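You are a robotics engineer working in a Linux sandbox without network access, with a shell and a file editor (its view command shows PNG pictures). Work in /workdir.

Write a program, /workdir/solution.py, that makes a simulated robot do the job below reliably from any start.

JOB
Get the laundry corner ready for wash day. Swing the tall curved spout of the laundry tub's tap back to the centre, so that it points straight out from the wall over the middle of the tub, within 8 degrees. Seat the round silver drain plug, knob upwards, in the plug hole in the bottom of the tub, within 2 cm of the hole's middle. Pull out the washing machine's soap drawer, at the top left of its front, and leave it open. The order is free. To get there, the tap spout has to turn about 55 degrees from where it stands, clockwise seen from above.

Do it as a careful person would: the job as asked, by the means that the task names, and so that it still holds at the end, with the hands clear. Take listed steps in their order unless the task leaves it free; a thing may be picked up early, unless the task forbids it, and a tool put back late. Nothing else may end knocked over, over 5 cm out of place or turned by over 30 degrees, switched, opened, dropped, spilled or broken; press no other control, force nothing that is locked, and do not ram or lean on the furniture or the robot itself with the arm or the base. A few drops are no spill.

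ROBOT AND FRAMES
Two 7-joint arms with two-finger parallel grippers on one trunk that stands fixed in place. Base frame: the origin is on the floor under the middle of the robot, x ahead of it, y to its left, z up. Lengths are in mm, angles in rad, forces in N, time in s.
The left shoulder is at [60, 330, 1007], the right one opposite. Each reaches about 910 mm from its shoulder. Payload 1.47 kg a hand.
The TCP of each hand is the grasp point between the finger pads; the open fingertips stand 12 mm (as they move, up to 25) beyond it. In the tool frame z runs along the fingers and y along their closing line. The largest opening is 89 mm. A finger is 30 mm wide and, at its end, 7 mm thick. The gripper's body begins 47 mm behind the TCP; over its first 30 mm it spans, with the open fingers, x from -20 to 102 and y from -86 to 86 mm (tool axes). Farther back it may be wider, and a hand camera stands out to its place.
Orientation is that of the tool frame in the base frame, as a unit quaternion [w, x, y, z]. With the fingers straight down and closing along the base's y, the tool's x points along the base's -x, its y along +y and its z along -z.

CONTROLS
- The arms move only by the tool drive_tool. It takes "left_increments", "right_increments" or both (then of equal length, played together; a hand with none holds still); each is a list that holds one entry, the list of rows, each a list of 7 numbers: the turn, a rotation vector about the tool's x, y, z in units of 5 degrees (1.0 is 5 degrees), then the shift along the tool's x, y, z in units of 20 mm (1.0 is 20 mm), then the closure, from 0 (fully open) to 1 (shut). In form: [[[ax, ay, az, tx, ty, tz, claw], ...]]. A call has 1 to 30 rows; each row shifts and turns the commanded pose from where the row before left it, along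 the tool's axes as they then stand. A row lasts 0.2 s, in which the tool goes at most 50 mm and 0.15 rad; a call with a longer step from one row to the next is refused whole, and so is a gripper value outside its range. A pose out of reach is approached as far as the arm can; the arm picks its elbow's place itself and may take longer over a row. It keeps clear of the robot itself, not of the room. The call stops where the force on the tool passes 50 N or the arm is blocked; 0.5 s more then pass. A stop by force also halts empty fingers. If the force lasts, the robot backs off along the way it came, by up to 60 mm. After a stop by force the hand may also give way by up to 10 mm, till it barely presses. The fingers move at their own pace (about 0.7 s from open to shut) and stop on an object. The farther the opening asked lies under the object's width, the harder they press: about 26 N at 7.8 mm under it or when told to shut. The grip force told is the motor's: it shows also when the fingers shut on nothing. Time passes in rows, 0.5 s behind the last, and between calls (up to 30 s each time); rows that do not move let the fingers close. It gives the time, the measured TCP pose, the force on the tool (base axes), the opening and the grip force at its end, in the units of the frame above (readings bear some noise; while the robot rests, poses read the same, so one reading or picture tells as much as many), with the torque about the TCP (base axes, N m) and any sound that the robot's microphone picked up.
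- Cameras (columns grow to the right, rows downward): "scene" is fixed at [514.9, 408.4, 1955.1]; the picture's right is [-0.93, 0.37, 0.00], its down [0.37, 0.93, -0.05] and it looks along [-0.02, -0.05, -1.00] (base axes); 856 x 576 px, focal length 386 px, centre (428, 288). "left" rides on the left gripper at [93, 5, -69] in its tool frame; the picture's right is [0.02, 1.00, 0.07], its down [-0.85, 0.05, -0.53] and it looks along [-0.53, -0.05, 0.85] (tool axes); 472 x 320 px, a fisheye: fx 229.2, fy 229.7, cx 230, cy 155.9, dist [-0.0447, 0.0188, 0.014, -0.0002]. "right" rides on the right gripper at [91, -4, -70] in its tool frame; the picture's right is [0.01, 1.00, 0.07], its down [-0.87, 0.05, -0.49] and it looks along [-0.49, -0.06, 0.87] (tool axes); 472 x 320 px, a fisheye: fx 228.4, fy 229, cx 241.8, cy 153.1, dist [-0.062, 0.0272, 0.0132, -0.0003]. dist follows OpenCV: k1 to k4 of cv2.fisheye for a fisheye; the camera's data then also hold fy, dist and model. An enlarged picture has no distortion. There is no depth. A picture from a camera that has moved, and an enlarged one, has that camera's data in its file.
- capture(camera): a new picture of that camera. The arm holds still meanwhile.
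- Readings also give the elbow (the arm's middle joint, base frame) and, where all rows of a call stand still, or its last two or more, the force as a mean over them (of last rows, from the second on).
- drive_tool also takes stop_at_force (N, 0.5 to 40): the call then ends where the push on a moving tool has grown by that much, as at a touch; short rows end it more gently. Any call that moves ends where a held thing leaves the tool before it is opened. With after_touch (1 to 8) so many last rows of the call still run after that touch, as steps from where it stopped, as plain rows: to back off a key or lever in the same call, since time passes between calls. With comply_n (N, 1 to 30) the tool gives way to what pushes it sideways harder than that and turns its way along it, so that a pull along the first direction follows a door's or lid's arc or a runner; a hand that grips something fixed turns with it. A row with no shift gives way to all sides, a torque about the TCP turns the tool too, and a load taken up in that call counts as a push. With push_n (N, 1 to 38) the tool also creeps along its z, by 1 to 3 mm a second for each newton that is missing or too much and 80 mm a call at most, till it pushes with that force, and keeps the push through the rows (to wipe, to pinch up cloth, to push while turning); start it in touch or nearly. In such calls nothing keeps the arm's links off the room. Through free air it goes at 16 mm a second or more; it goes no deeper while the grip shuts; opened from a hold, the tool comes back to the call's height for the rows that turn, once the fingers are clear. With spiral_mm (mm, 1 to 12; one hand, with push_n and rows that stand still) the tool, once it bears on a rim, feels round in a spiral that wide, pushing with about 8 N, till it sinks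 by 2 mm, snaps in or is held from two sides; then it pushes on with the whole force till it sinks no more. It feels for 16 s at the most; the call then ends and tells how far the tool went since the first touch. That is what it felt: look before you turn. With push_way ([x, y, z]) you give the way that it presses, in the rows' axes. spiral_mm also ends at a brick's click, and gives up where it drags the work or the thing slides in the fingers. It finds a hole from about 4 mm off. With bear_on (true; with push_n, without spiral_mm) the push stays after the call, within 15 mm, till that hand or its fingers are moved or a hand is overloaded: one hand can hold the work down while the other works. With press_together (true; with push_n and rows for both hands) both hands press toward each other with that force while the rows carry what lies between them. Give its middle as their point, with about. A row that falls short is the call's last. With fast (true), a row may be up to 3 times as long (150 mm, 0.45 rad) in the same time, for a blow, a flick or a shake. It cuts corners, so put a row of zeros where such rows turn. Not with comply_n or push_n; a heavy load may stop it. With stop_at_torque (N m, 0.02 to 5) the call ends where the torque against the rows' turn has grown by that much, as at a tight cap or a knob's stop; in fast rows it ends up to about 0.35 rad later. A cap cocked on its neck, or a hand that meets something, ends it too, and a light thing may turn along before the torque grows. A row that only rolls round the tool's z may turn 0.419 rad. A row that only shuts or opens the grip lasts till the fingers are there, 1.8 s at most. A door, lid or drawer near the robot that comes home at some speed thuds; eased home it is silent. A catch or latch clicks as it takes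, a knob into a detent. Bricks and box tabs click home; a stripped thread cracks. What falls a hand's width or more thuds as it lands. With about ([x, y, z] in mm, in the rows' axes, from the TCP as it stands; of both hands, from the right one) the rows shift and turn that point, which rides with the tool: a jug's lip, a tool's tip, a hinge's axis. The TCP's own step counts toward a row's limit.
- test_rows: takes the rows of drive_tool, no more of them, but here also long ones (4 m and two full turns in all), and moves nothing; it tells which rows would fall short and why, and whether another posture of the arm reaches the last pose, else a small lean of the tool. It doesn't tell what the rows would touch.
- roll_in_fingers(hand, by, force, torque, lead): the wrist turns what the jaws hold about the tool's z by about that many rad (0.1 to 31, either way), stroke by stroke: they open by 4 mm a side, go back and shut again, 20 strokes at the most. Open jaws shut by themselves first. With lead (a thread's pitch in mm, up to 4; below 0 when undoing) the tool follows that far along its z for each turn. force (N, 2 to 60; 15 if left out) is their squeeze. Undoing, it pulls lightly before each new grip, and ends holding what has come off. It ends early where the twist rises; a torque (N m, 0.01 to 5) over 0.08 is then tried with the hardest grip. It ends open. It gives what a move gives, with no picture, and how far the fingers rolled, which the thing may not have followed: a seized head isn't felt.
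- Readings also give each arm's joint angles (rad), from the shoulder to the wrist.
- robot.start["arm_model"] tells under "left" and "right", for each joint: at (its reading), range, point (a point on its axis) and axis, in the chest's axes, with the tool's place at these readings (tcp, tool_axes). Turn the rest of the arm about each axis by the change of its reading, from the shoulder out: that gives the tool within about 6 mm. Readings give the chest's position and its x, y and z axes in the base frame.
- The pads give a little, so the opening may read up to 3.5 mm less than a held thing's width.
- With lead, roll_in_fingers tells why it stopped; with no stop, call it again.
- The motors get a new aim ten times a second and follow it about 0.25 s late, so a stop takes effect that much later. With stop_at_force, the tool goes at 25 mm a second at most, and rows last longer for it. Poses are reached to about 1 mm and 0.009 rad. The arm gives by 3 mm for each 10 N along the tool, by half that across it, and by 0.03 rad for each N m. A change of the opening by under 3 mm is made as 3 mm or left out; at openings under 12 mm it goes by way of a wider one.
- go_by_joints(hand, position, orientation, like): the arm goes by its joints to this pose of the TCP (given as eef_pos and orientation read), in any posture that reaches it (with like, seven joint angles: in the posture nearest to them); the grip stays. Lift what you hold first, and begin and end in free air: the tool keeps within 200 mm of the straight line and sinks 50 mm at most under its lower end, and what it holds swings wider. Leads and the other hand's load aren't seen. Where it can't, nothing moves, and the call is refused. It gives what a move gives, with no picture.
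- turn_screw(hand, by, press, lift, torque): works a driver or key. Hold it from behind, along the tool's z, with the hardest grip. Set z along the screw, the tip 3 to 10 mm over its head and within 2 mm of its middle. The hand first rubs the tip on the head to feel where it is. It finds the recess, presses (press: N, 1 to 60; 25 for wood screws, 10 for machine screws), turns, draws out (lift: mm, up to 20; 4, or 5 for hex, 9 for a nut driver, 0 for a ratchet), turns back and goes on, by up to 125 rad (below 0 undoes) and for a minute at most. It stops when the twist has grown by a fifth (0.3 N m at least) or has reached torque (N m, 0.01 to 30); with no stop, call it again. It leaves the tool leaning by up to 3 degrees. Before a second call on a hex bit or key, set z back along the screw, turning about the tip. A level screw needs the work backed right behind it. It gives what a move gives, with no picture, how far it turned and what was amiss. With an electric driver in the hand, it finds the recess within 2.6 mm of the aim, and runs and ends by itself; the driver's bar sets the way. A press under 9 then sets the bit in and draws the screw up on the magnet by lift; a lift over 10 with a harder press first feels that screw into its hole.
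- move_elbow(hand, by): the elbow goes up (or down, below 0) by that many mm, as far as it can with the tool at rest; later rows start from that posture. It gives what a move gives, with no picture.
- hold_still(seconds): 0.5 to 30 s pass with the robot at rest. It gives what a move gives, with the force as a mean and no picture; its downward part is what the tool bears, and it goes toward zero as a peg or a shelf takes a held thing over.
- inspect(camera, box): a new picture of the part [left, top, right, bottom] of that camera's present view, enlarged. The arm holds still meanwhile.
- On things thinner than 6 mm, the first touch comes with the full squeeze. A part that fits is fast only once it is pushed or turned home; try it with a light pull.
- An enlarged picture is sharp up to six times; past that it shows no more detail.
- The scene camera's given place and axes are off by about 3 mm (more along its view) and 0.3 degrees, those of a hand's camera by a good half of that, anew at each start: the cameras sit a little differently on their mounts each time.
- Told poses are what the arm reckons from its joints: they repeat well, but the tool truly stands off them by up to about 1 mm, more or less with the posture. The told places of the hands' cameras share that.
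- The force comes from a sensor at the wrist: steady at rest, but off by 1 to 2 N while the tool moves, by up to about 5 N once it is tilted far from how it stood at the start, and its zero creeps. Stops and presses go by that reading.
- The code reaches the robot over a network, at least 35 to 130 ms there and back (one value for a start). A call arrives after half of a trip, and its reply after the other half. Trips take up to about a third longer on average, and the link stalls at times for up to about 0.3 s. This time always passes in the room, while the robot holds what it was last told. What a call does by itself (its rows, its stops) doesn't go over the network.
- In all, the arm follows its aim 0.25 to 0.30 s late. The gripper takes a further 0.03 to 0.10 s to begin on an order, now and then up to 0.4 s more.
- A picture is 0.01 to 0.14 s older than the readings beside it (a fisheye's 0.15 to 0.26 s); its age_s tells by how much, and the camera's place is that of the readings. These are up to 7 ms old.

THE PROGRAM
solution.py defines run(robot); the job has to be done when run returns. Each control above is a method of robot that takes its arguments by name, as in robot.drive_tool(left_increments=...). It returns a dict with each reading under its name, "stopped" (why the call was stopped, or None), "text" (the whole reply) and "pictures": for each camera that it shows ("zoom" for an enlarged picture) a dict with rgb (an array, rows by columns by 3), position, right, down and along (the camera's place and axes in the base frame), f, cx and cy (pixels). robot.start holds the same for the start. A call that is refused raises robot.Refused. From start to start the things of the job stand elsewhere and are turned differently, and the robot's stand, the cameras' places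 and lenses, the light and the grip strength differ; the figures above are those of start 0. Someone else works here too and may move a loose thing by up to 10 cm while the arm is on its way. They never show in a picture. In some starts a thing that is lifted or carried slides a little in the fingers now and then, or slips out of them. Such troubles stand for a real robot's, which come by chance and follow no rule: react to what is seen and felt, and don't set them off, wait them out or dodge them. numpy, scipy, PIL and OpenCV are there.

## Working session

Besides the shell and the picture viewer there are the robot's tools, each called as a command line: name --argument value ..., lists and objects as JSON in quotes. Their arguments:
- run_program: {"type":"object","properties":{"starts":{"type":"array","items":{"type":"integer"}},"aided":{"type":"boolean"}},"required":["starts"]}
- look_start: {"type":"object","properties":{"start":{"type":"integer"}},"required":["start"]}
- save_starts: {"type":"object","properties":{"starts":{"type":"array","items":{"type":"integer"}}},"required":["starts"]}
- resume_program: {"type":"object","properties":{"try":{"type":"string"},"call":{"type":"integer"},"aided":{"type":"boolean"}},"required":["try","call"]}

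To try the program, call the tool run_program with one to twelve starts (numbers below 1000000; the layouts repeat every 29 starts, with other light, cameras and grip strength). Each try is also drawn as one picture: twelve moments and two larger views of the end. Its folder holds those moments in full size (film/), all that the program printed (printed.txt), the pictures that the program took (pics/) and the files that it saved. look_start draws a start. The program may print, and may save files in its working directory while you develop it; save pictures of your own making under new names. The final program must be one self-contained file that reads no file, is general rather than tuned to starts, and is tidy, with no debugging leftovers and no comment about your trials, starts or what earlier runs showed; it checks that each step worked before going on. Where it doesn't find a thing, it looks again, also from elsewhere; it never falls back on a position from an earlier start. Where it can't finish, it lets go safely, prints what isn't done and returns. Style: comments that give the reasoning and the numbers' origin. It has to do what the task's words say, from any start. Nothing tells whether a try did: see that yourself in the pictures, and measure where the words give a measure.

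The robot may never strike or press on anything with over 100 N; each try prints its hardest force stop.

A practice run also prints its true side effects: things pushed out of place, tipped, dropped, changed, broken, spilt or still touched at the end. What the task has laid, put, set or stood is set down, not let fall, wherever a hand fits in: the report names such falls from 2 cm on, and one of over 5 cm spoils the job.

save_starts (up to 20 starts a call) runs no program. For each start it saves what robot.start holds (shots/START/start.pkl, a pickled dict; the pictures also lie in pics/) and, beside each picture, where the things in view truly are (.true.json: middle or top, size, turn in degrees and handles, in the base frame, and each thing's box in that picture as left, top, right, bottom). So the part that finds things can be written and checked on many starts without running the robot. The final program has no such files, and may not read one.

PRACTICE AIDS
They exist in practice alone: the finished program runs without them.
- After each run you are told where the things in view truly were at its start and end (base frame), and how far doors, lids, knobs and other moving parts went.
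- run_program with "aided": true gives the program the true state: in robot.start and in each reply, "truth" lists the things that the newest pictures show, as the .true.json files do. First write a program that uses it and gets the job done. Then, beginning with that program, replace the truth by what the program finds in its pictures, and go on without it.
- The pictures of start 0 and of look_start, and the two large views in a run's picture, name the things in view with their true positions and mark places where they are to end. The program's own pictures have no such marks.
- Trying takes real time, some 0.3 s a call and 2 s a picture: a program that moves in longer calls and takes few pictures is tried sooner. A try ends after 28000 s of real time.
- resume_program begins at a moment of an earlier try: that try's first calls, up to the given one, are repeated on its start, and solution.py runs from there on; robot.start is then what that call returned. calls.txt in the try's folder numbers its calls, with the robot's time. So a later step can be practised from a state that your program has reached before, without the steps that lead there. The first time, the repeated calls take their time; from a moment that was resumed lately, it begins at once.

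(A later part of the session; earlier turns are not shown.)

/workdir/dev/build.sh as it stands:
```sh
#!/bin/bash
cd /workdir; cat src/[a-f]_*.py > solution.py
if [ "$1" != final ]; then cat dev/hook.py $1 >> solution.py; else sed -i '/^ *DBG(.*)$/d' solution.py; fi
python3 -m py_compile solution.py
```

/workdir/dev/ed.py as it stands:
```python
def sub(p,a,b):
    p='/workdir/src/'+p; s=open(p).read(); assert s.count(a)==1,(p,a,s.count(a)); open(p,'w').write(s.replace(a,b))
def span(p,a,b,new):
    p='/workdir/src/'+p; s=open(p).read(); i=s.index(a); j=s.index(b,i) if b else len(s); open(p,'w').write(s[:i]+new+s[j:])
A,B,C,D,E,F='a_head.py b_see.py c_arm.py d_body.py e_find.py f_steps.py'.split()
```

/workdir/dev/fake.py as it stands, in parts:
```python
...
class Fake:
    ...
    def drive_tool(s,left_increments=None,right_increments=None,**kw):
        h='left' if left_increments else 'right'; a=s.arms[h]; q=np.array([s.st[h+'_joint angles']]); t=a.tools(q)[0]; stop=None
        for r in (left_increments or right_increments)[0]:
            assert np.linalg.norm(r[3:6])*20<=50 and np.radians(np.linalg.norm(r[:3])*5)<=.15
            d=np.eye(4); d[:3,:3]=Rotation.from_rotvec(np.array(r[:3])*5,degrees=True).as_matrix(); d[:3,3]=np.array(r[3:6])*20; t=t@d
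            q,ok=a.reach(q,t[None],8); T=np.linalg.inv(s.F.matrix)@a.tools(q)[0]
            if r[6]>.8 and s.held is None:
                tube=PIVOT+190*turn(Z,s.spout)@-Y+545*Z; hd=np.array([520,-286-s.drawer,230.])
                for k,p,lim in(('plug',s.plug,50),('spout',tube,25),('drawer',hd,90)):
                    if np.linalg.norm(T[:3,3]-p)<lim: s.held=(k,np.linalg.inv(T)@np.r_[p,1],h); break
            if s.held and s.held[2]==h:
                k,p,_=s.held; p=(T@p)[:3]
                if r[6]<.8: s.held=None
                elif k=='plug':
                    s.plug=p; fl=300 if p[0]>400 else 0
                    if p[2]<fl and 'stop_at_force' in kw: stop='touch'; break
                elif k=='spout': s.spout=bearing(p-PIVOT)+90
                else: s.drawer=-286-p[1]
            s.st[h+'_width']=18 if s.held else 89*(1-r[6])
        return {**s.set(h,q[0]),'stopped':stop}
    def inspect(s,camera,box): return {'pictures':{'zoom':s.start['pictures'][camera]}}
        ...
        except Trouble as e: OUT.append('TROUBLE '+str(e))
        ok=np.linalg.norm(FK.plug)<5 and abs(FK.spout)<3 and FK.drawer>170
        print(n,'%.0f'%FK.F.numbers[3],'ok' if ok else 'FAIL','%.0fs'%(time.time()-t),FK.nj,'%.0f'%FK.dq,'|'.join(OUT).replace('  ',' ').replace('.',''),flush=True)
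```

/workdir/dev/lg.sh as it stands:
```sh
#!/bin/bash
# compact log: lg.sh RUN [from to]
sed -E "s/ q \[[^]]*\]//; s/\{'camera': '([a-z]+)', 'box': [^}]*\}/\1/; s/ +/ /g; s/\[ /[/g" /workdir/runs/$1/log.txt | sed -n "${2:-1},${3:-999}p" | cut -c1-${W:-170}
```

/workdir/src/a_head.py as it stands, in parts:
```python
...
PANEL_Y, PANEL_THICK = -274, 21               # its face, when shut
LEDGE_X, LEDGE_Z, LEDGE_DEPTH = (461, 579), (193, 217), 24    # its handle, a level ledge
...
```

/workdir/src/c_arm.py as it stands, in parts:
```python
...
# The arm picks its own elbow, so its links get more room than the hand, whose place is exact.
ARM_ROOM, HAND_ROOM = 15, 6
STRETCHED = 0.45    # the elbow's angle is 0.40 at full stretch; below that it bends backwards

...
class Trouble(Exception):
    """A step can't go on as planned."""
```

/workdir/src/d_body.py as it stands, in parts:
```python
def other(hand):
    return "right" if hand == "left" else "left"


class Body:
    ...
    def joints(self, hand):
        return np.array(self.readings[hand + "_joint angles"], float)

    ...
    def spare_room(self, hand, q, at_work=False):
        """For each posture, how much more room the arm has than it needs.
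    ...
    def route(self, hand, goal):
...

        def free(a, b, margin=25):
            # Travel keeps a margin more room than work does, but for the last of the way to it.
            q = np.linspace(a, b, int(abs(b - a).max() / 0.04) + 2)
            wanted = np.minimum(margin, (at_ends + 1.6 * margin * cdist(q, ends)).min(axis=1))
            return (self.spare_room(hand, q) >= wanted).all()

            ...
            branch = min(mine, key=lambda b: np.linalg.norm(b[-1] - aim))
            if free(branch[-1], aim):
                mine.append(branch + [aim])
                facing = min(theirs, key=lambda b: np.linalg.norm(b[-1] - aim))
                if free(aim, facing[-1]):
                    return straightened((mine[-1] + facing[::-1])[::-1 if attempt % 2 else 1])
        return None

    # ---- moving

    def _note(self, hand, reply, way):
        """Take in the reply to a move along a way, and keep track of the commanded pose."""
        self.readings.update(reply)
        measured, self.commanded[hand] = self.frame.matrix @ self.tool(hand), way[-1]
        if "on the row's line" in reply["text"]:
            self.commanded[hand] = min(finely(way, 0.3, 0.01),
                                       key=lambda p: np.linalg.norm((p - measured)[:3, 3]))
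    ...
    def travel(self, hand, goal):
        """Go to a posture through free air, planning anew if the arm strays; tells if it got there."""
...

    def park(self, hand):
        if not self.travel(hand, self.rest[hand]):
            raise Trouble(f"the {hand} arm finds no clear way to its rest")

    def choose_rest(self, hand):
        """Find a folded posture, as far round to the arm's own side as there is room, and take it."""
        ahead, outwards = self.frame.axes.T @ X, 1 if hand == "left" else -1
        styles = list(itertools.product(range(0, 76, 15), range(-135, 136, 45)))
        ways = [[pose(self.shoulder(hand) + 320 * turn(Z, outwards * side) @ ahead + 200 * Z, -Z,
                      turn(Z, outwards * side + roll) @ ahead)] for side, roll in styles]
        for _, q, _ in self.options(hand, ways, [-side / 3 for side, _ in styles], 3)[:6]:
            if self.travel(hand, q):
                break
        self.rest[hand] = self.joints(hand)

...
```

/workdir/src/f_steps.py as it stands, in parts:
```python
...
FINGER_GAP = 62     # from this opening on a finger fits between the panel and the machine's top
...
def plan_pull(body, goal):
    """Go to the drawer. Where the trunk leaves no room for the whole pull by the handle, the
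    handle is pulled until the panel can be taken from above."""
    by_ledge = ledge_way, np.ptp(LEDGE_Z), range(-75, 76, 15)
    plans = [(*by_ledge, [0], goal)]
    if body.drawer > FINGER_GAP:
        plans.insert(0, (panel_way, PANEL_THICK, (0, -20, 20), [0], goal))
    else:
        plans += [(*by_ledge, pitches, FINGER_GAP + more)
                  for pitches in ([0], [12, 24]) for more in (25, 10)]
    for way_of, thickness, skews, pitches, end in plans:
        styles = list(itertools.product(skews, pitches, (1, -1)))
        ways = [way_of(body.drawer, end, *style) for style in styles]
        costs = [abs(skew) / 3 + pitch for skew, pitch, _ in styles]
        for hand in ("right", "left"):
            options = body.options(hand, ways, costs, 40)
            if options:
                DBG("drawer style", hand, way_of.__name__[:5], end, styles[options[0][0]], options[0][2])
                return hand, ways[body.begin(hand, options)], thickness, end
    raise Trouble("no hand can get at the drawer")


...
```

```bash
cd /workdir && cat > /tmp/e.py <<'EOF'
exec(open('dev/ed.py').read())
span(D,"        def free(a, b, margin=25):","    # ---- moving",'''        def free(a, b, margin):
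            # Travel keeps a margin more room than work does, but for the last of the way to it.
            q = np.linspace(a, b, int(abs(b - a).max() / 0.04) + 2)
            wanted = np.minimum(margin, (at_ends + 1.6 * margin * cdist(q, ends)).min(axis=1))
            return (self.spare_room(hand, q) >= wanted).all()

        def straightened(stops):
            for _ in range(150):
                i = self.random.integers(1, len(stops) - 1)
                before, stop, after = stops[i - 1:i + 2]
                nearer = stop + ((before + after) / 2 - stop) * self.random.random(7) ** 3
                if len(stops) > 3 and free(before, after, TRAVEL_ROOM):
                    del stops[i]
                elif all(free(nearer, end, TRAVEL_ROOM + 10) for end in (before, after)):
                    stops[i] = nearer
            return stops[1:]

        if free(*ends, TRAVEL_ROOM):
            return [goal]
        # Two trees grow from the ends towards ever wilder postures until they see each other.
        # If that takes long the place is tight, and short steps and a smaller margin are tried.
        trees = [[[ends[0]]], [[ends[1]]]]
        for count in range(2000):
            mine, theirs = trees[count % 2], trees[1 - count % 2]
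            margin = TRAVEL_ROOM * min(1, 500 / (count + 1))
            aim = ends[0] + self.random.random(7) * (ends[1] - ends[0])
            aim = np.clip(self.random.normal(aim, count % 500 / 500), arm.low + 0.1, arm.high - 0.1)
            branch = min(mine, key=lambda b: np.linalg.norm(b[-1] - aim))
            if count > 250:
                aim = branch[-1] + self.random.random() * (aim - branch[-1])
            if free(branch[-1], aim, margin):
                mine.append(branch + [aim])
                facing = min(theirs, key=lambda b: np.linalg.norm(b[-1] - aim))
                if free(aim, facing[-1], margin):
                    return straightened((mine[-1] + facing[::-1])[::-1 if count % 2 else 1])
        return None

''')
sub(C,"ARM_ROOM, HAND_ROOM = 15, 6\n","ARM_ROOM, HAND_ROOM, TRAVEL_ROOM = 15, 6, 25\n")
span(D,"    def park(self, hand):","    def choose_rest",'''    def park(self, hand):
        if not self.travel(hand, self.rest[hand]):
            self.rest[hand] = self.joints(hand)     # so that the other arm plans round it
            raise Trouble(f"the {hand} arm finds no clear way to its rest")

''')
span(F,"    by_ledge = ledge_way","    for way_of, thickness",'''    # After a whole pull, a hand that slants by more than 45 degrees would be wedged in.
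    plans = [(ledge_way, np.ptp(LEDGE_Z), range(-45, 46, 15), [0], goal)]
    if body.drawer > FINGER_GAP:
        plans.insert(0, (panel_way, PANEL_THICK, (0, -20, 20), [0], goal))
    else:
        plans += [(ledge_way, np.ptp(LEDGE_Z), range(-75, 76, 15), pitches, FINGER_GAP + more)
                  for pitches in ([0], [12, 24]) for more in (25, 10)]
''')
EOF
python3 /tmp/e.py; sed -i "s/return {\*\*s.set(h,q\[0\]),'stopped':stop}/return {**s.set(h,q[0]),'stopped':stop}/; s/FK.drawer>170/FK.drawer>145/" dev/fake.py
export OMP_NUM_THREADS=1; (python3 dev/fake.py 0 > dev/f0.txt 2>&1 &  python3 dev/fake.py 1 > dev/f1.txt 2>&1; wait); cat dev/f0.txt dev/f1.txt | cut -c1-230
```

```text
0 -46 ok 9s 30 22 left [0 0 0] [48 14 1 45] 27|left 0 (-20, 15, 1) 33|right ledge 190 (15, 0, -1) 39
2 -89 ok 9s 28 27 right [ 466 -213 300] [113  0 12 45] 6|left [0 0 0] [22 7 3 45] 23|left 0 (-60, 15, 1) 19|right ledge 87 (-75, 0, -1) -4|right panel 190 (0, 0, -1) 21
4 -49 ok 10s 39 27 right [ 466 -213 300] [ 65 30 -14 45] 29|left [0 0 0] [112  0 16 45] 31|left 0 (0, 15, 1) 35|right ledge 190 (15, 0, 1) 19
6 -50 ok 8s 34 25 left [0 0 0] [53 32 91 45] 22|left 0 (-20, 15, -1) 25|right ledge 190 (15, 0, -1) 22
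8 -41 ok 5s 25 20 left [0 0 0] [66 14 -3 45] 24|left 0 (0, 15, 1) 37|right ledge 190 (0, 0, -1) 27
10 -38 ok 5s 27 23 left [0 0 0] [-26 14 58 45] 13|left 0 (0, 15, 1) 39|right ledge 190 (0, 0, -1) 24
12 -39 ok 15s 36 37 left [0 0 0] [74 0 10 45] 29|left 0 (0, 0, 1) 37|right ledge 87 (45, 0, 1) 2|right panel 150 (20, 0, 1) 12
14 -41 ok 6s 35 21 left [0 0 0] [72 22 58 45] 23|left 0 (0, 15, 1) 38|right ledge 190 (0, 0, 1) 23
16 -92 ok 10s 43 27 right [ 466 -213 300] [213  0  8 45] 15|left [0 0 0] [20 14 1 45] 14|left 0 (-60, 15, 1) 11|right ledge 87 (-75, 0, -1) -4|right panel 190 (0, 0, -1) 15
18 -42 ok 6s 25 23 left [0 0 0] [ 28 22 -17 45] 27|left 0 (0, 15, 1) 39|right ledge 190 (15, 0, -1) 40
20 -40 ok 7s 22 20 left [0 0 0] [109  0 -19 45] 32|left 0 (0, 15, 1) 37|right ledge 190 (15, 0, -1) 41
22 -49 ok 9s 33 24 left [0 0 0] [50 7 14 45] 30|left 0 (0, 15, 1) 31|right ledge 190 (15, 0, -1) 41
24 -44 ok 8s 32 21 left [0 0 0] [92 14 -2 45] 15|left 0 (10, 0, 1) 41|right ledge 190 (15, 0, -1) 23
26 -38 ok 6s 31 25 left [0 0 0] [21 32 24 45] 21|left 0 (0, 15, 1) 35|right ledge 190 (0, 0, 1) 41
28 -46 ok 6s 26 23 left [0 0 0] [21 14 -8 45] 27|left 0 (10, 15, 1) 37|right ledge 190 (15, 0, -1) 19
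32 -49 ok 5s 24 24 left [0 0 0] [28 22 25 45] 20|left 0 (10, 15, 1) 37|right ledge 190 (30, 0, 1) 13
37 -86 ok 10s 35 33 right [ 466 -213 300] [77 14 3 45] 30|left [0 0 0] [18 14 3 45] 32|left 0 (-40, 15, 1) 30|right ledge 87 (60, 0, 1) 2|right panel 190 (0, 0, 1) 14
41 -84 ok 12s 42 31 right [ 466 -213 300] [111  0 -4 45] 31|left [0 0 0] [65 7 3 45] 12|left 0 (-60, 15, 1) 24|right ledge 87 (60, 0, 1) 7|right panel 190 (0, 0, 1) 26
51 -49 ok 6s 26 24 left [0 0 0] [ 88  0 -19 45] 30|left 0 (0, 15, 1) 38|right ledge 190 (30, 0, 1) 33
73 -51 ok 6s 26 29 left [0 0 0] [27 32 10 45] 18|left 0 (-50, 15, 1) 24|right ledge 190 (0, 0, 1) 42
76 -87 ok 12s 44 32 right [ 466 -213 300] [178  0 -16 45] 32|left [0 0 0] [40 7 2 45] 22|left 0 (-40, 0, 1) 21|right ledge 87 (-75, 0, -1) -4|right panel 190 (0, 0, -1) 22
104 -52 ok 6s 31 29 left [0 0 0] [29 45 21 45] -17|left 0 (-10, 15, 1) 38|right ledge 190 (30, 0, 1) 13
1 -50 ok 6s 30 24 left [0 0 0] [ 2 45 137 45] -32|left 0 (-20, 15, 1) 34|right ledge 190 (0, 0, 1) 40
3 -4 ok 6s 33 26 left [0 0 0] [54 7 30 45] 23|left 0 (20, 15, 1) 35|left ledge 190 (0, 0, -1) 46
5 -89 ok 14s 53 36 left [0 0 0] [16 22 5 45] 30|left 0 (-70, 15, -1) 16|right ledge 87 (60, 0, 1) 4|right panel 190 (0, 0, 1) 13
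7 -46 ok 6s 29 29 left [0 0 0] [-84  0 54 45] 23|left 0 (-40, 0, 1) 32|right ledge 190 (15, 0, -1) 22
9 -45 ok 7s 26 24 left [0 0 0] [96 0 12 45] 30|left 0 (10, 0, 1) 38|right ledge 190 (15, 0, 1) 20
11 -40 ok 8s 28 20 left [0 0 0] [96 0 11 45] 32|left 0 (-10, 15, 1) 37|right ledge 190 (0, 0, -1) 44
13 -45 ok 7s 30 25 left [0 0 0] [-67  0 17 45] 26|left 0 (10, 0, 1) 38|right ledge 190 (15, 0, -1) 39
15 -51 ok 6s 35 27 left [0 0 0] [10 14 17 45] 27|left 0 (-40, 0, 1) 33|right ledge 190 (15, 0, -1) 21
17 -52 ok 6s 25 27 left [0 0 0] [ 33 32 102 45] 8|left 0 (-40, 0, 1) 34|right ledge 190 (30, 0, 1) 34
19 -50 ok 5s 21 21 left [0 0 0] [110  0 16 45] 31|left 0 (0, 15, 1) 37|right ledge 190 (30, 0, 1) 33
21 -48 ok 6s 35 24 left [0 0 0] [17 7 6 45] 26|left 0 (-10, 15, 1) 30|right ledge 190 (15, 0, -1) 42
23 -51 ok 7s 30 26 left [0 0 0] [-46  0 20 45] 29|left 0 (0, 15, 1) 39|right ledge 190 (30, 0, 1) 8
25 -45 ok 6s 26 25 left [0 0 0] [23 7 -7 45] 28|left 0 (0, 15, 1) 39|right ledge 190 (30, 0, 1) 33
27 -50 ok 6s 39 24 left [0 0 0] [49 22 15 45] 25|left 0 (0, 0, 1) 30|right ledge 190 (15, 0, -1) 22
31 -43 ok 8s 27 25 left [0 0 0] [ 40 22 -27 45] 26|left 0 (10, 0, 1) 41|right ledge 190 (15, 0, -1) 40
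34 -44 ok 7s 25 19 left [0 0 0] [148  0 19 45] 31|left 0 (0, 15, 1) 39|right ledge 190 (15, 0, -1) 40
38 -45 ok 6s 28 25 left [0 0 0] [36 14 6 45] 29|left 0 (-30, 15, 1) 30|right ledge 190 (15, 0, -1) 23
47 -42 ok 6s 28 24 left [0 0 0] [27 7 -9 45] 28|left 0 (20, 0, 1) 41|right ledge 190 (15, 0, -1) 23
52 -51 ok 7s 33 27 left [0 0 0] [31 14 7 45] 26|left 0 (-30, 15, 1) 29|right ledge 190 (0, 0, 1) 42
74 -47 ok 7s 28 23 left [0 0 0] [126  0 13 45] 27|left 0 (-10, 15, 1) 34|right ledge 190 (30, 0, 1) 11
83 -45 ok 7s 32 24 left [0 0 0] [ 24 22 -15 45] 28|left 0 (0, 0, 1) 38|right ledge 190 (15, 0, -1) 40
112 -45 ok 6s 28 26 left [0 0 0] [ 20 22 -16 45] 21|left 0 (-10, 15, 1) 36|right ledge 190 (15, 0, 1) 39
```

```bash
cd /workdir && dev/build.sh
```

```text
(no output)
```

run_program --starts '[2,4,12,16,37,41,77,104]' --aided true

```text
start 2: the program ran to its end; ended at 216 s after 130 calls; force stops 0; side effects: none; picture: runs/016_start2/film.png
truly, at the start (base frame, mm): tap spout middle [981.0, 222.0, 1124.0], turned to 55.0 degrees (shut 0.0, open 60.0); plug middle [690.0, -284.0, 857.0], turned 86.0 degrees; laundry tub plug hole top [752.0, 280.0, 544.0], turned -89.0 degrees; washing machine soap drawer middle [573.0, -249.0, 763.0], slid to 0.0 (shut 0.0, open 200.0)
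truly, at the end (base frame, mm): tap spout middle [946.0, 282.0, 1124.0], turned to 2.1 degrees (shut 0.0, open 60.0); plug middle [750.0, 278.0, 557.0], turned 107.0 degrees; laundry tub plug hole top [752.0, 280.0, 544.0], turned -89.0 degrees; washing machine soap drawer middle [378.0, -254.0, 763.0], slid to 194.4 (shut 0.0, open 200.0)
truly, parts that move: tap spout turns from 0 (shut) to 60 (open) degrees: 55 at the start, 1.9 to 55 on the way, 2.1 at the end; washing machine soap drawer slides from 0 (shut) to 200 (open) mm: 0 at the start, 0 to 194.4 on the way, 194.4 at the end; hot tap turns from 0 (shut) to 85 (open) degrees: 0 at the start, 0 to 0 on the way, 0 at the end; cold tap turns from 0 (shut) to 85 (open) degrees: 0 at the start, 0 to 0 on the way, 0 at the end; washing machine program dial turns from 0 (shut) to 315 (open) degrees: 0 at the start, 0 to 0 on the way, 0 at the end; washing machine power button slides from 0 (shut) to 2 (open) mm: -0 at the start, -0 to -0 on the way, -0 at the end; washing machine door turns from 0 (shut) to 130 (open) degrees: 0 at the start, 0 to 0 on the way, 0 at the end
seat_plug: the plug slipped out of the fingers
Done.

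start 4: the program ran to its end; ended at 166 s after 88 calls; force stops 0; side effects: none; picture: runs/016_start4/film.png
truly, at the start (base frame, mm): tap spout middle [671.0, 762.0, 1122.0], turned to 55.0 degrees (shut 0.0, open 60.0); plug middle [842.0, -97.0, 856.0], turned 114.0 degrees; laundry tub plug hole top [457.0, 661.0, 542.0], turned -49.0 degrees; washing machine soap drawer middle [657.0, 139.0, 762.0], slid to 0.0 (shut 0.0, open 200.0)
truly, at the end (base frame, mm): tap spout middle [604.0, 787.0, 1122.0], turned to 0.9 degrees (shut 0.0, open 60.0); plug middle [459.0, 660.0, 556.0], turned 116.0 degrees; laundry tub plug hole top [457.0, 661.0, 542.0], turned -49.0 degrees; washing machine soap drawer middle [515.0, 15.0, 762.0], slid to 189.1 (shut 0.0, open 200.0)
truly, parts that move: tap spout turns from 0 (shut) to 60 (open) degrees: 55 at the start, 0.9 to 55 on the way, 0.9 at the end; washing machine soap drawer slides from 0 (shut) to 200 (open) mm: 0 at the start, 0 to 189.1 on the way, 189.1 at the end; hot tap turns from 0 (shut) to 85 (open) degrees: 0 at the start, 0 to 0 on the way, 0 at the end; cold tap turns from 0 (shut) to 85 (open) degrees: 0 at the start, 0 to 0 on the way, 0 at the end; washing machine program dial turns from 0 (shut) to 315 (open) degrees: 0 at the start, 0 to 0 on the way, 0 at the end; washing machine door turns from 0 (shut) to 130 (open) degrees: 0 at the start, 0 to 0 on the way, 0 at the end; washing machine power button slides from 0 (shut) to 2 (open) mm: -0 at the start, -0 to -0 on the way, -0 at the end
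Done.

start 12: the program ran to its end; ended at 152 s after 82 calls; force stops 0; side effects: none; picture: runs/016_start12/film.png
truly, at the start (base frame, mm): tap spout middle [305.0, 1072.0, 1138.0], turned to 55.0 degrees (shut 0.0, open 60.0); plug middle [668.0, 278.0, 871.0], turned -46.0 degrees; laundry tub plug hole top [112.0, 935.0, 558.0], turned -39.0 degrees; washing machine soap drawer middle [399.0, 456.0, 777.0], slid to 0.0 (shut 0.0, open 200.0)
truly, at the end (base frame, mm): tap spout middle [235.0, 1085.0, 1138.0], turned to 0.6 degrees (shut 0.0, open 60.0); plug middle [114.0, 936.0, 571.0], turned -31.0 degrees; laundry tub plug hole top [112.0, 935.0, 558.0], turned -39.0 degrees; washing machine soap drawer middle [301.0, 335.0, 777.0], slid to 155.6 (shut 0.0, open 200.0)
truly, parts that move: tap spout turns from 0 (shut) to 60 (open) degrees: 55 at the start, 0.6 to 55.7 on the way, 0.6 at the end; washing machine soap drawer slides from 0 (shut) to 200 (open) mm: 0 at the start, 0 to 155.6 on the way, 155.6 at the end; hot tap turns from 0 (shut) to 85 (open) degrees: 0 at the start, 0 to 0 on the way, 0 at the end; cold tap turns from 0 (shut) to 85 (open) degrees: 0 at the start, 0 to 0 on the way, 0 at the end; washing machine program dial turns from 0 (shut) to 315 (open) degrees: 0 at the start, 0 to 0 on the way, 0 at the end; washer water valve turns from 0 (shut) to 90 (open) degrees: 0 at the start, 0 to 0 on the way, 0 at the end; washing machine door turns from 0 (shut) to 130 (open) degrees: 0 at the start, 0 to 0 on the way, 0 at the end; washing machine power button slides from 0 (shut) to 2 (open) mm: -0 at the start, -0 to -0 on the way, -0 at the end
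Done.

start 16: the program ran to its end; ended at 202 s after 111 calls; force stops 0; side effects: none; picture: runs/016_start16/film.png
truly, at the start (base frame, mm): tap spout middle [977.0, 135.0, 1138.0], turned to 55.0 degrees (shut 0.0, open 60.0); plug middle [657.0, -311.0, 871.0], turned 97.0 degrees; laundry tub plug hole top [752.0, 206.0, 558.0], turned -92.0 degrees; washing machine soap drawer middle [544.0, -312.0, 777.0], slid to 0.0 (shut 0.0, open 200.0)
truly, at the end (base frame, mm): tap spout middle [946.0, 197.0, 1138.0], turned to 2.1 degrees (shut 0.0, open 60.0); plug middle [750.0, 204.0, 571.0], turned 106.0 degrees; laundry tub plug hole top [752.0, 206.0, 558.0], turned -92.0 degrees; washing machine soap drawer middle [350.0, -306.0, 777.0], slid to 193.6 (shut 0.0, open 200.0)
truly, parts that move: tap spout turns from 0 (shut) to 60 (open) degrees: 55 at the start, 1.9 to 55.3 on the way, 2.1 at the end; washing machine soap drawer slides from 0 (shut) to 200 (open) mm: 0 at the start, 0 to 193.6 on the way, 193.6 at the end; hot tap turns from 0 (shut) to 85 (open) degrees: 0 at the start, 0 to 0 on the way, 0 at the end; cold tap turns from 0 (shut) to 85 (open) degrees: 0 at the start, 0 to 0 on the way, 0 at the end; washing machine program dial turns from 0 (shut) to 315 (open) degrees: 0 at the start, 0 to 0 on the way, 0 at the end; washing machine door turns from 0 (shut) to 130 (open) degrees: 0 at the start, 0 to 0 on the way, 0 at the end
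Done.

start 37: the program ran to its end; ended at 216 s after 109 calls; force stops 0; side effects: none; picture: runs/016_start37/film.png
truly, at the start (base frame, mm): tap spout middle [958.0, 208.0, 1133.0], turned to 55.0 degrees (shut 0.0, open 60.0); plug middle [793.0, -199.0, 867.0], turned 23.0 degrees; laundry tub plug hole top [727.0, 258.0, 553.0], turned -86.0 degrees; washing machine soap drawer middle [540.0, -279.0, 773.0], slid to 28.1 (shut 0.0, open 200.0)
truly, at the end (base frame, mm): tap spout middle [921.0, 268.0, 1133.0], turned to 1.3 degrees (shut 0.0, open 60.0); plug middle [728.0, 258.0, 567.0], turned 28.0 degrees; laundry tub plug hole top [727.0, 258.0, 553.0], turned -86.0 degrees; washing machine soap drawer middle [377.0, -290.0, 773.0], slid to 191.9 (shut 0.0, open 200.0)
truly, parts that move: tap spout turns from 0 (shut) to 60 (open) degrees: 55 at the start, 1.3 to 55.3 on the way, 1.3 at the end; washing machine soap drawer slides from 0 (shut) to 200 (open) mm: 28.1 at the start, 28.1 to 191.9 on the way, 191.9 at the end; hot tap turns from 0 (shut) to 85 (open) degrees: 0 at the start, 0 to 0 on the way, 0 at the end; cold tap turns from 0 (shut) to 85 (open) degrees: 0 at the start, 0 to 0 on the way, 0 at the end; washing machine program dial turns from 0 (shut) to 315 (open) degrees: 0 at the start, 0 to 0 on the way, 0 at the end; washing machine door turns from 0 (shut) to 130 (open) degrees: 0 at the start, 0 to 0 on the way, 0 at the end
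Done.

start 41: the program ran to its end; ended at 222 s after 122 calls; force stops 0; side effects: none; picture: runs/016_start41/film.png
truly, at the start (base frame, mm): tap spout middle [994.0, 343.0, 1135.0], turned to 55.0 degrees (shut 0.0, open 60.0); plug middle [690.0, -474.0, 868.0], turned -91.0 degrees; laundry tub plug hole top [761.0, 383.0, 555.0], turned -84.0 degrees; washing machine soap drawer middle [592.0, -162.0, 775.0], slid to 33.3 (shut 0.0, open 200.0)
truly, at the end (base frame, mm): tap spout middle [955.0, 402.0, 1135.0], turned to 0.6 degrees (shut 0.0, open 60.0); plug middle [762.0, 382.0, 569.0], turned -87.0 degrees; laundry tub plug hole top [761.0, 383.0, 555.0], turned -84.0 degrees; washing machine soap drawer middle [437.0, -178.0, 775.0], slid to 189.2 (shut 0.0, open 200.0)
truly, parts that move: tap spout turns from 0 (shut) to 60 (open) degrees: 55 at the start, 0.6 to 55 on the way, 0.6 at the end; washing machine soap drawer slides from 0 (shut) to 200 (open) mm: 33.3 at the start, 31.5 to 189.2 on the way, 189.2 at the end; hot tap turns from 0 (shut) to 85 (open) degrees: 0 at the start, 0 to 0 on the way, 0 at the end; cold tap turns from 0 (shut) to 85 (open) degrees: 0 at the start, 0 to 0 on the way, 0 at the end; washing machine program dial turns from 0 (shut) to 315 (open) degrees: 0 at the start, 0 to 0 on the way, 0 at the end; washer water valve turns from 0 (shut) to 90 (open) degrees: 0 at the start, 0 to 0 on the way, 0 at the end; washing machine door turns from 0 (shut) to 130 (open) degrees: 0 at the start, 0 to 0 on the way, 0 at the end
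seat_plug: the plug slipped out of the fingers
seat_plug: the plug slipped out of the fingers
Done.

start 77: the program ran to its end; ended at 128 s after 67 calls; force stops 0; side effects: none; picture: runs/016_start77/film.png
truly, at the start (base frame, mm): tap spout middle [693.0, 731.0, 1138.0], turned to 55.0 degrees (shut 0.0, open 60.0); plug middle [582.0, 141.0, 871.0], turned -157.0 degrees; laundry tub plug hole top [477.0, 635.0, 558.0], turned -50.0 degrees; washing machine soap drawer middle [643.0, 93.0, 778.0], slid to 25.7 (shut 0.0, open 200.0); fuse box cover middle [-201.0, 483.0, 1415.0], turned to -0.0 degrees (shut 0.0, open 100.0)
truly, at the end (base frame, mm): tap spout middle [626.0, 760.0, 1138.0], turned to -0.8 degrees (shut 0.0, open 60.0); plug middle [477.0, 636.0, 572.0], turned -145.0 degrees; laundry tub plug hole top [477.0, 635.0, 558.0], turned -50.0 degrees; washing machine soap drawer middle [520.0, -10.0, 778.0], slid to 186.0 (shut 0.0, open 200.0); fuse box cover middle [-201.0, 483.0, 1415.0], turned to -0.0 degrees (shut 0.0, open 100.0)
truly, parts that move: tap spout turns from 0 (shut) to 60 (open) degrees: 55 at the start, -0.8 to 55 on the way, -0.8 at the end; washing machine soap drawer slides from 0 (shut) to 200 (open) mm: 25.7 at the start, 25.6 to 186 on the way, 186 at the end; fuse box cover turns from 0 (shut) to 100 (open) degrees: -0 at the start, -0 to -0 on the way, -0 at the end; cold tap turns from 0 (shut) to 85 (open) degrees: 0 at the start, 0 to 0 on the way, 0 at the end; hot tap turns from 0 (shut) to 85 (open) degrees: 0 at the start, 0 to 0 on the way, 0 at the end; washing machine program dial turns from 0 (shut) to 315 (open) degrees: 0 at the start, 0 to 0 on the way, 0 at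 the end; washing machine power button slides from 0 (shut) to 2 (open) mm: -0 at the start, -0 to -0 on the way, -0 at the end; washing machine door turns from 0 (shut) to 130 (open) degrees: 0 at the start, 0 to 0 on the way, 0 at the end
Done.

start 104: the program ran to its end; ended at 158 s after 87 calls; force stops 0; side effects: none; picture: runs/016_start104/film.png
truly, at the start (base frame, mm): tap spout middle [666.0, 721.0, 1138.0], turned to 55.0 degrees (shut 0.0, open 60.0); plug middle [839.0, -5.0, 871.0], turned 31.0 degrees; laundry tub plug hole top [448.0, 631.0, 558.0], turned -52.0 degrees; washing machine soap drawer middle [621.0, 100.0, 777.0], slid to 0.0 (shut 0.0, open 200.0)
truly, at the end (base frame, mm): tap spout middle [600.0, 751.0, 1138.0], turned to -0.2 degrees (shut 0.0, open 60.0); plug middle [447.0, 632.0, 571.0], turned 52.0 degrees; laundry tub plug hole top [448.0, 631.0, 558.0], turned -52.0 degrees; washing machine soap drawer middle [474.0, -16.0, 777.0], slid to 187.3 (shut 0.0, open 200.0)
truly, parts that move: tap spout turns from 0 (shut) to 60 (open) degrees: 55 at the start, -0.2 to 55 on the way, -0.2 at the end; washing machine soap drawer slides from 0 (shut) to 200 (open) mm: 0 at the start, 0 to 187.3 on the way, 187.3 at the end; cold tap turns from 0 (shut) to 85 (open) degrees: 0 at the start, 0 to 0 on the way, 0 at the end; hot tap turns from 0 (shut) to 85 (open) degrees: 0 at the start, 0 to 0 on the way, 0 at the end; washing machine program dial turns from 0 (shut) to 315 (open) degrees: 0 at the start, 0 to 0 on the way, 0 at the end; washer water valve turns from 0 (shut) to 90 (open) degrees: 0 at the start, 0 to 0 on the way, 0 at the end; washing machine power button slides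 from 0 (shut) to 2 (open) mm: -0 at the start, -0 to -0 on the way, -0 at the end; washing machine start button slides from 0 (shut) to 2 (open) mm: -0 at the start, -0 to -0 on the way, -0 at the end
Done.
```

```bash
cd /workdir; for s in 2 4 12 16 37 41 77 104; do echo == $s; grep -E '!!|LIKE|REFUSED|^best|style|^carry|^felt|^set|^drain|^corner' runs/016_start$s/log.txt | sed -E "s/ q \[[^]]*\]//; s/ +/ /g" | cut -c1-260; done | grep -v "on the row" | head -150
```

```text
== 2
corner [756.5 276.1 547.9 -88.5] 0.75
best 55.00 0.81 0.58
drain [748.3 278.9 541.4] 0.98
carry right [ 466. -213. 300.] [73. 14. 11. 45.] 14.47
felt [-0.1 -0. -4. ]
 #26 drive r t 38.10 p [ 596.9 -224.3 926.1] F [ 0. -0.3 0.3] w 0.00 !! stopped in row 4 (right hand): the held thing left the tool; the commanded pose is now the measured one
carry right [ 466. -213. 300.] [215. 0. 10. 45.] 24.78
felt [-0. 0.3 -4.1]
set [ 0.1 -0.6 0.2]
carry left [0. 0. 0.] [21. 7. 3. 45.] 23.66
felt [-0.4 -0.1 -3.4]
set [0.3 1.5 0.4]
best 54.50 0.79 0.61
spout style left 0.00 (-70, 0, 1) 17.89
best 2.00 0.60 0.30
best 1 0.55 0.32
drawer style right ledge 87 (-75, 0, -1) -6.91
best 80 0.40 0.23
best 81 0.55 0.26
drawer style right panel 190 (0, 0, -1) 18.96
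best 193 0.54 0.21
best 2.00 0.61 0.31
== 4
corner [457.7 663. 546.6 -48.8] 0.90
best 55.00 0.68 0.48
drain [458.4 659. 542.1] 0.98
carry right [ 466. -213. 300.] [ 65. 30. -14. 45.] 28.65
felt [-0.1 0.3 -5.5]
set [ 0.7 -0.1 -1.8]
carry left [0. 0. 0.] [112. 0. 16. 45.] 31.33
felt [ 0.1 0. -5.3]
set [-0.2 0.9 -1.1]
best 54.50 0.67 0.48
spout style left 0.00 (0, 15, 1) 35.70
best 1.00 0.69 0.46
best 2 0.68 0.28
drawer style right ledge 190 (15, 0, 1) 19.96
best 191 0.56 0.31
best 1.00 0.68 0.46
== 12
corner [108.6 942.1 556.8 -38.9] 0.69
best 55.00 0.63 0.47
drain [112.7 935.1 558.1] 0.99
carry left [0. 0. 0.] [74. 0. 10. 45.] 30.09
felt [-0.1 0.1 -5.6]
set [-0.1 1.1 -2.1]
best 55.50 0.64 0.50
spout style left 0.00 (-10, 0, 1) 35.26
best 0.50 0.70 0.46
best -1 0.66 0.32
drawer style right ledge 87 (45, 0, 1) 1.22
best 87 0.41 0.25
best 86 0.57 0.35
drawer style right panel 154 (20, 0, -1) 12.24
best 159 0.64 0.31
best 0.50 0.68 0.45
== 16
corner [742.5 203.1 559.5 -91.7] 0.93
best 55.00 0.65 0.45
drain [748.7 204.7 560.2] 0.99
carry right [ 466. -213. 300.] [34. 14. 7. 45.] 30.32
felt [-0.6 0.2 -8.2]
set [-0.6 -0.7 -3.9]
carry left [0. 0. 0.] [20. 14. 1. 45.] 18.25
felt [-0.6 0. -8.1]
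set [-0.1 0.7 -4.4]
best 55.00 0.67 0.45
spout style left 0.00 (-60, 15, 1) -1.87
best 0.50 0.69 0.45
best 0 0.51 0.31
drawer style right ledge 87 (-75, 0, 1) -6.34
best 85 0.43 0.17
drawer style right panel 190 (0, 0, 1) 10.84
best 192 0.41 0.22
best 192 0.48 0.25
best 2.50 0.70 0.45
== 37
corner [726.6 247.9 553.6 -86.6] 0.81
best 54.50 0.67 0.51
drain [728.1 255.7 557.6] 0.98
carry right [ 466. -213. 300.] [77. 14. 2. 45.] 27.03
felt [ 0. 0.3 -10. ]
set [ 0.3 0.4 -5.9]
carry left [0. 0. 0.] [18. 14. 2. 45.] 31.24
felt [ -0.3 0. -10.1]
set [-0.6 0.4 -6. ]
best 54.50 0.66 0.51
spout style left 0.00 (-40, 15, 1) 27.22
best 1.00 0.72 0.48
best 26 0.52 0.30
drawer style right ledge 87 (60, 0, 1) 3.52
best 88 0.58 0.21
drawer style right panel 190 (0, 0, 1) 17.18
LIKE right [1.438, -0.321, -0.538, 2.587, 2.224, -0.887, 0.639] [1.662, 0.021, -1.193, 2.179, 1.752, -0.244, 0.775] [1.485, 0.01, -1.011, 2.19, 1.696, -0.257, 0.827]
best 192 0.54 0.21
best 1.00 0.72 0.49
== 41
corner [764.9 385. 552.7 -83.8] 0.74
best 55.00 0.65 0.43
drain [762.2 382.8 550.9] 0.98
carry right [ 466. -213. 300.] [111. 0. -5. 45.] 31.41
felt [ 0.3 0.4 -1.2]
 #23 drive r t 41.40 p [ 600.9 -102.1 917.1] F [-0.4 -0.5 0. ] w 0.00 !! stopped in row 10 (right hand): the held thing left the tool; the commanded pose is now the measured one
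carry left [0. 0. 0.] [65. 7. 4. 45.] 10.93
felt [ 0.1 0.1 -1.5]
 #41 drive l t 71.30 p [ 608.2 -113.6 933.4] F [-0.1 -0.2 0.1] w 0.00 !! stopped in row 1 (left hand): the held thing left the tool; the commanded pose is now the measured one
carry left [0. 0. 0.] [65. 7. 3. 45.] 10.68
felt [ 0.4 0.4 -1.6]
set [0.3 0.8 6.7]
LIKE left [-0.344, 0.33, 0.105, 1.716, 0.017, 0.803, -1.614] [-0.745, -0.049, 0.167, 1.726, 0.064, 1.314, -1.656] [-0.527, -0.047, -0.047, 1.724, 0.056, 1.314, -1.653]
best 55.00 0.66 0.46
spout style left 0.00 (-60, 15, 1) 21.96
best 0.50 0.65 0.40
best 36 0.47 0.28
drawer style right ledge 87 (60, 0, 1) 8.88
LIKE right [1.124, -0.204, -0.817, 2.416, -0.229, 0.588, -2.499] [0.399, -0.047, -0.526, 2.37, 0.17, 1.186, -0.44] [0.565, -0.054, -0.691, 2.37, 0.159, 1.183, -0.428]
best 87 0.53 0.29
drawer style right panel 190 (0, 0, 1) 25.09
best 192 0.53 0.27
best 0.50 0.65 0.42
== 77
corner [480.1 630.8 559.1 -50. ] 0.73
best 55.00 0.64 0.52
drain [476.4 636.5 557.9] 0.98
carry left [0. 0. 0.] [131. 0. 16. 45.] 31.45
felt [-0.3 0.7 -5.5]
set [ 0.2 0.8 -1.5]
best 55.00 0.64 0.55
spout style left 0.00 (0, 15, 1) 36.69
best -1.00 0.71 0.48
best 29 0.48 0.26
drawer style right ledge 190 (15, 0, -1) 40.89
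best 188 0.53 0.25
best -1.00 0.72 0.47
== 104
corner [444.4 628.3 567.6 -51.7] 0.67
best 55.00 0.80 0.51
drain [447.8 631.1 554.8] 0.98
carry left [0. 0. 0.] [ 29. 45. 21. 115.] -38.83
felt [-0. 0.7 -2.1]
set [-0.1 0.8 1.1]
best 55.00 0.79 0.51
spout style left 0.00 (10, 0, 1) 40.28
LIKE left [0.654, 0.93, -1.101, 1.093, -0.169, 1.503, 1.742] [0.583, 1.357, -1.493, 1.008, -0.213, 1.382, 1.521] [0.4, 1.021, -0.759, 0.958, -0.927, 1.59, 1.778]
best 0.00 0.62 0.48
best 1 0.57 0.32
drawer style right ledge 190 (30, 0, 1) 11.82
best 189 0.51 0.21
best 0.00 0.63 0.47
```

```bash
cd /workdir && dev/lg.sh 016_start41 1 110
```

```text
corner [764.9 385. 552.7 -83.8] 0.74
 #1 go_by r t 4.40 p [143.3 -638.8 1206.9] F [-0.3 0.2 0.2] w 88.80 dq 0.02
 #2 go_by l t 5.90 p [353. 293.2 1253. ] F [0.3 0. 0.2] w 88.80 dq 0.01
 #3 go_by l t 7.40 p [355. 380.4 1242.8] F [0.3 0. -0.1] w 88.80 dq 0.04
 #4 go_by l t 8.80 p [334.8 470. 1226.7] F [0.3 -0.4 0.1] w 88.80 dq 0.05
 #5 go_by l t 10.30 p [285.9 557. 1207.6] F [0.4 -0.1 0. ] w 88.80 dq 0.08
 #6 inspect scene [(' spout', 55.0, None), ('plug', [690.0, -474.0, 868.0], 0), ('drawer', 33.3, None)]
best 55.00 0.65 0.43
 #7 go_by l t 12.90 p [590.3 495.8 1033.5] F [0.7 -0.9 0.4] w 88.80 dq 0.01
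 #8 go_by l t 15.30 p [721.7 446.1 766.2] F [0.1 -0.2 0.6] w 88.80 dq 0.01
 #9 inspect left [(' spout', 55.0, None), ('plug', [690.0, -474.0, 868.0], 0), ('drawer', 33.3, None)]
drain [762.2 382.8 550.9] 0.98
 #10 go_by l t 18.30 p [598.1 496.8 1047.5] F [0.1 0. 0.5] w 88.80 dq 0.00
 #11 go_by l t 19.90 p [285.3 557.2 1207.5] F [0.3 0. -0.3] w 88.80 dq 0.07
 #12 inspect scene [(' spout', 55.0, None), ('plug', [690.0, -474.0, 868.0], 0), ('drawer', 33.3, None)]
 plug? [844.8 -160.5 292.9] 0.89 0.70 0
 #13 go_by r t 25.40 p [445.9 -556.2 1233.1] F [0.2 0.4 0.2] w 88.80 dq 0.03
 #14 go_by r t 27.10 p [693.3 -470.5 962. ] F [0.1 -0.2 0. ] w 88.80 dq 0.01
carry right [466. -213. 300.] [111. 0. -5. 45.] 31.41
 #15 inspect right [(' spout', 55.0, None), ('plug', [690.0, -474.0, 868.0], 0), ('drawer', 33.3, None)]
 plug? [842. -163.8 302.3] 0.82 0.77 0
 #16 drive r t 29.60 p [689. -472.6 909.6] F [0. -0.2 0.3] w 61.90 
 #17 inspect right [(' spout', 55.0, None), ('plug', [690.0, -474.0, 868.0], 0), ('drawer', 33.3, None)]
 plug? [841.4 -163.4 304.6] 0.76 0.69 0
 #18 drive r t 31.40 p [687.9 -473.3 909.3] F [-0.1 -0.2 0.2] w 44.90 
 #19 drive r t 34.60 p [687.7 -473.2 885.7] F [-0.1 -0.2 0.6] w 44.90 !! stopped in row 13 (right hand): the force on the tool changed by as much as was asked; the comman
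felt [0.3 0.4 -1.2]
 #20 drive r t 35.40 p [687.2 -473.1 889.6] F [0. -0.2 0. ] w 44.90 
 #21 drive r t 37.30 p [687.2 -473.1 889.8] F [0. -0.4 -0.1] w 20.40 
 #22 drive r t 38.60 p [687.4 -473. 931.2] F [0.2 -0.1 -0.9] w 20.40 
 #23 drive r t 41.40 p [600.9 -102.1 917.1] F [-0.4 -0.5 0. ] w 0.00 !! stopped in row 10 (right hand): the held thing left the tool; the commanded pose is now the measur
 #24 drive r t 42.30 p [601. -102.5 916.9] F [-0.3 -0.2 0. ] w 0.00 
 #25 drive r t 44.00 p [601. -102.5 916.9] F [-0.1 -0.1 0.1] w 44.90 
 #26 drive r t 47.40 p [600.8 -102.2 966.2] F [-0.1 -0.3 -0.5] w 44.90 
 #27 drive r t 49.10 p [600.8 -102.2 966.1] F [0. -0.4 -0.1] w 88.80 
 #28 go_by r t 51.10 p [469.7 -431. 1210.9] F [0.4 0.4 0.1] w 88.80 dq 0.02
 #29 go_by r t 52.90 p [142.9 -638.8 1206. ] F [0.1 -0.1 -0.2] w 88.80 dq 0.02
 #30 inspect scene [(' spout', 55.0, None), ('plug', [607.0, -119.0, 868.0], 0), ('drawer', 33.3, None)]
 plug? [483.6 -205.7 292.7] 0.69 0.52 0
 #31 go_by l t 57.50 p [592.2 376.5 1138.4] F [-0.1 0.1 -0.1] w 88.80 dq 0.01
 #32 go_by l t 59.50 p [599.5 -115. 962. ] F [0.2 0. 0.2] w 88.80 dq 0.04
carry left [0. 0. 0.] [65. 7. 4. 45.] 10.93
 #33 inspect left [(' spout', 55.0, None), ('plug', [607.0, -119.0, 868.0], 0), ('drawer', 33.3, None)]
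 plug? [481.8 -209. 297.1] 0.79 0.79 0
 #34 drive l t 62.00 p [606.8 -118.8 910. ] F [-0.3 0. 0.1] w 61.90 
 #35 inspect left [(' spout', 55.0, None), ('plug', [607.0, -119.0, 868.0], 0), ('drawer', 33.3, None)]
 plug? [482.4 -208.2 300. ] 0.70 0.55 0
 #36 drive l t 63.40 p [607. -118.8 910.3] F [-0.3 0.1 -0.3] w 44.90 
 #37 drive l t 66.60 p [606.8 -119.1 887.1] F [-0.3 0. 0.8] w 44.90 !! stopped in row 13 (left hand): the force on the tool changed by as much as was asked; the commanded
felt [0.1 0.1 -1.5]
 #38 drive l t 67.50 p [606.7 -119.2 891.4] F [-0.1 0. 0.4] w 44.90 
 #39 drive l t 69.20 p [606.6 -119.1 891.1] F [-0.4 -0.1 0.2] w 19.90 
 #40 drive l t 70.50 p [606.5 -119.1 933.7] F [-0.2 0. 0. ] w 13.90 
 #41 drive l t 71.30 p [608.2 -113.6 933.4] F [-0.1 -0.2 0.1] w 0.00 !! stopped in row 1 (left hand): the held thing left the tool; the commanded pose is now the measured
 #42 drive l t 72.20 p [608.2 -113.6 933.4] F [-0.1 -0.3 0. ] w 0.00 
 #43 drive l t 73.80 p [608.2 -113.6 933.4] F [0.1 -0.2 0.1] w 44.40 
 #44 drive l t 76.50 p [602.5 -112. 982.4] F [0. -0.5 0.1] w 44.40 
 #45 drive l t 78.20 p [602.5 -112. 982.9] F [0. -0.2 0.3] w 88.80 
 #46 go_by l t 81.10 p [589.6 380.5 1151.2] F [-0.1 0. 0.4] w 88.80 dq 0.02
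 #47 go_by l t 82.50 p [441.6 519.1 1194.9] F [0. -0.2 0.2] w 88.80 dq 0.04
 #48 go_by l t 84.70 p [284.9 557. 1207.2] F [0. -0.1 0.3] w 88.80 dq 0.07
 #49 inspect scene [(' spout', 55.0, None), ('plug', [607.0, -119.0, 868.0], 0), ('drawer', 33.3, None)]
 plug? [480.4 -203.7 304.5] 0.75 0.59 0
 #50 go_by l t 89.20 p [592. 375.4 1138.7] F [0.1 -0.1 -0.2] w 88.80 dq 0.00
 #51 go_by l t 91.30 p [601. -114.1 962.5] F [-0.6 -0.5 -0.2] w 88.80 dq 0.02
carry left [0. 0. 0.] [65. 7. 3. 45.] 10.68
 #52 inspect left [(' spout', 55.0, None), ('plug', [607.0, -119.0, 868.0], 0), ('drawer', 33.3, None)]
 plug? [483.8 -207.3 300. ] 0.86 0.72 0
 #53 drive l t 93.70 p [607.4 -120.7 911. ] F [0. 0.1 0.4] w 61.70 
 #54 inspect left [(' spout', 55.0, None), ('plug', [607.0, -119.0, 868.0], 0), ('drawer', 33.3, None)]
 plug? [483.3 -207.8 300. ] 0.83 0.57 0
 #55 drive l t 95.10 p [607.5 -120.6 911.2] F [0.1 0.1 0.5] w 44.90 
 #56 drive l t 98.30 p [607.7 -120.2 887. ] F [0.3 -0.1 0.8] w 44.90 !! stopped in row 13 (left hand): the force on the tool changed by as much as was asked; the commande
felt [0.4 0.4 -1.6]
 #57 drive l t 99.20 p [607.4 -120.2 891.6] F [-0.1 -0.3 0. ] w 44.90 
 #58 drive l t 100.90 p [607.3 -120.4 890.6] F [-0.1 -0.1 0.3] w 19.90 
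 #59 drive l t 102.10 p [607. -120.1 933.1] F [-0.1 0.2 -0.8] w 19.90 
 #60 drive l t 106.40 p [763.6 382.4 621.7] F [0.4 -0.5 1.3] w 19.90 
 #61 drive l t 107.40 p [761.4 382.7 603.7] F [-0.4 -0.2 -0.5] w 19.90 
 #62 drive l t 109.20 p [762.6 382.7 595.3] F [1.4 -0.2 -0.9] w 19.90 !! stopped in row 6 (left hand): the force on the tool changed by as much as was asked; the commande
set [0.3 0.8 6.7]
 #63 drive l t 110.70 p [761.6 382.3 596.2] F [0.2 -0.2 0. ] w 49.90 
 #64 drive l t 112.40 p [752. 384.9 663.6] F [-0.3 -0.3 0.3] w 49.90 
 #65 drive l t 114.10 p [752.3 384.9 664. ] F [0.1 -0.2 0.4] w 88.80 
 #66 inspect left [(' spout', 55.0, None), ('plug', [762.0, 382.0, 569.0], 0), ('drawer', 33.3, None)]
 plug? [2.6 4.4 9.8] 0.85 0.63 0.06
 #67 go_by l t 117.30 p [670.9 479. 966.6] F [-0.8 -0.7 -0.3] w 88.80 dq 0.01
 #68 go_by l t 119.00 p [485.9 591.1 1110.6] F [0. 0.2 0.1] w 88.80 dq 0.22
LIKE left [-0.344, 0.33, 0.105, 1.716, 0.017, 0.803, -1.614] [-0.745, -0.049, 0.167, 1.726, 0.064, 1.314, -1.656] [-0.527, -0.047, -0.047, 1.724, 0.056, 1.314, -1.653]
 #69 go_by l t 120.50 p [397. 545.6 1200.9] F [-0.1 -0.3 0. ] w 88.80 dq 0.05
 #70 go_by l t 121.80 p [285.1 556.8 1207. ] F [-0.2 -0.1 0.2] w 88.80 dq 0.07
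 #71 inspect scene [(' spout', 55.0, None), ('plug', [762.0, 382.0, 569.0], 0), ('drawer', 33.3, None)]
best 55.00 0.66 0.46
spout style left 0.00 (-60, 15, 1) 21.96
 #72 go_by l t 124.70 p [426.6 603.1 1280.8] F [-0.9 1. 0.2] w 88.80 dq 0.03
 #73 go_by l t 126.30 p [563. 561.3 1391.1] F [-2.5 0.5 -0.3] w 88.80 dq 0.01
 #74 go_by l t 129.20 p [875.3 245. 1117. ] F [-2.8 0.3 0.2] w 88.80 dq 0.04
 #75 drive l t 135.40 p [933.7 245.5 1101.2] F [-3. 0.5 0.1] w 88.80 
 #76 drive l t 137.30 p [933.6 245.5 1101. ] F [-3.8 0.3 0.5] w 22.80 
 #77 drive l t 142.80 p [839.1 396.2 1102.8] F [-0.4 -1. 3.7] w 22.80 
 #78 drive l t 144.30 p [839.2 397.4 1101.3] F [-2.2 -0.8 0.9] w 49.20 
 #79 drive l t 145.90 p [804.4 444.2 1117. ] F [-1.9 -0.7 1.3] w 49.20 
 #80 drive l t 147.50 p [804.4 444.3 1117.3] F [-2.3 -0.9 1.6] w 88.80 
 #81 go_by l t 150.60 p [533.7 307.3 1444.8] F [-1.4 0.6 0. ] w 88.80 dq 0.04
 #82 go_by l t 152.50 p [284.8 557.3 1207.3] F [0.1 0.4 0. ] w 88.80 dq 0.06
 #83 inspect scene [(' spout', 0.6, None), ('plug', [762.0, 382.0, 569.0], 0), ('drawer', 33.3, None)]
best 0.50 0.65 0.40
 #84 go_by r t 155.80 p [502.7 -189.4 925.7] F [-0.1 0.1 0. ] w 88.80 dq 0.07
 #85 inspect right [(' spout', 0.6, None), ('plug', [762.0, 382.0, 569.0], 0), ('drawer', 33.3, None)]
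best 36 0.47 0.28
```

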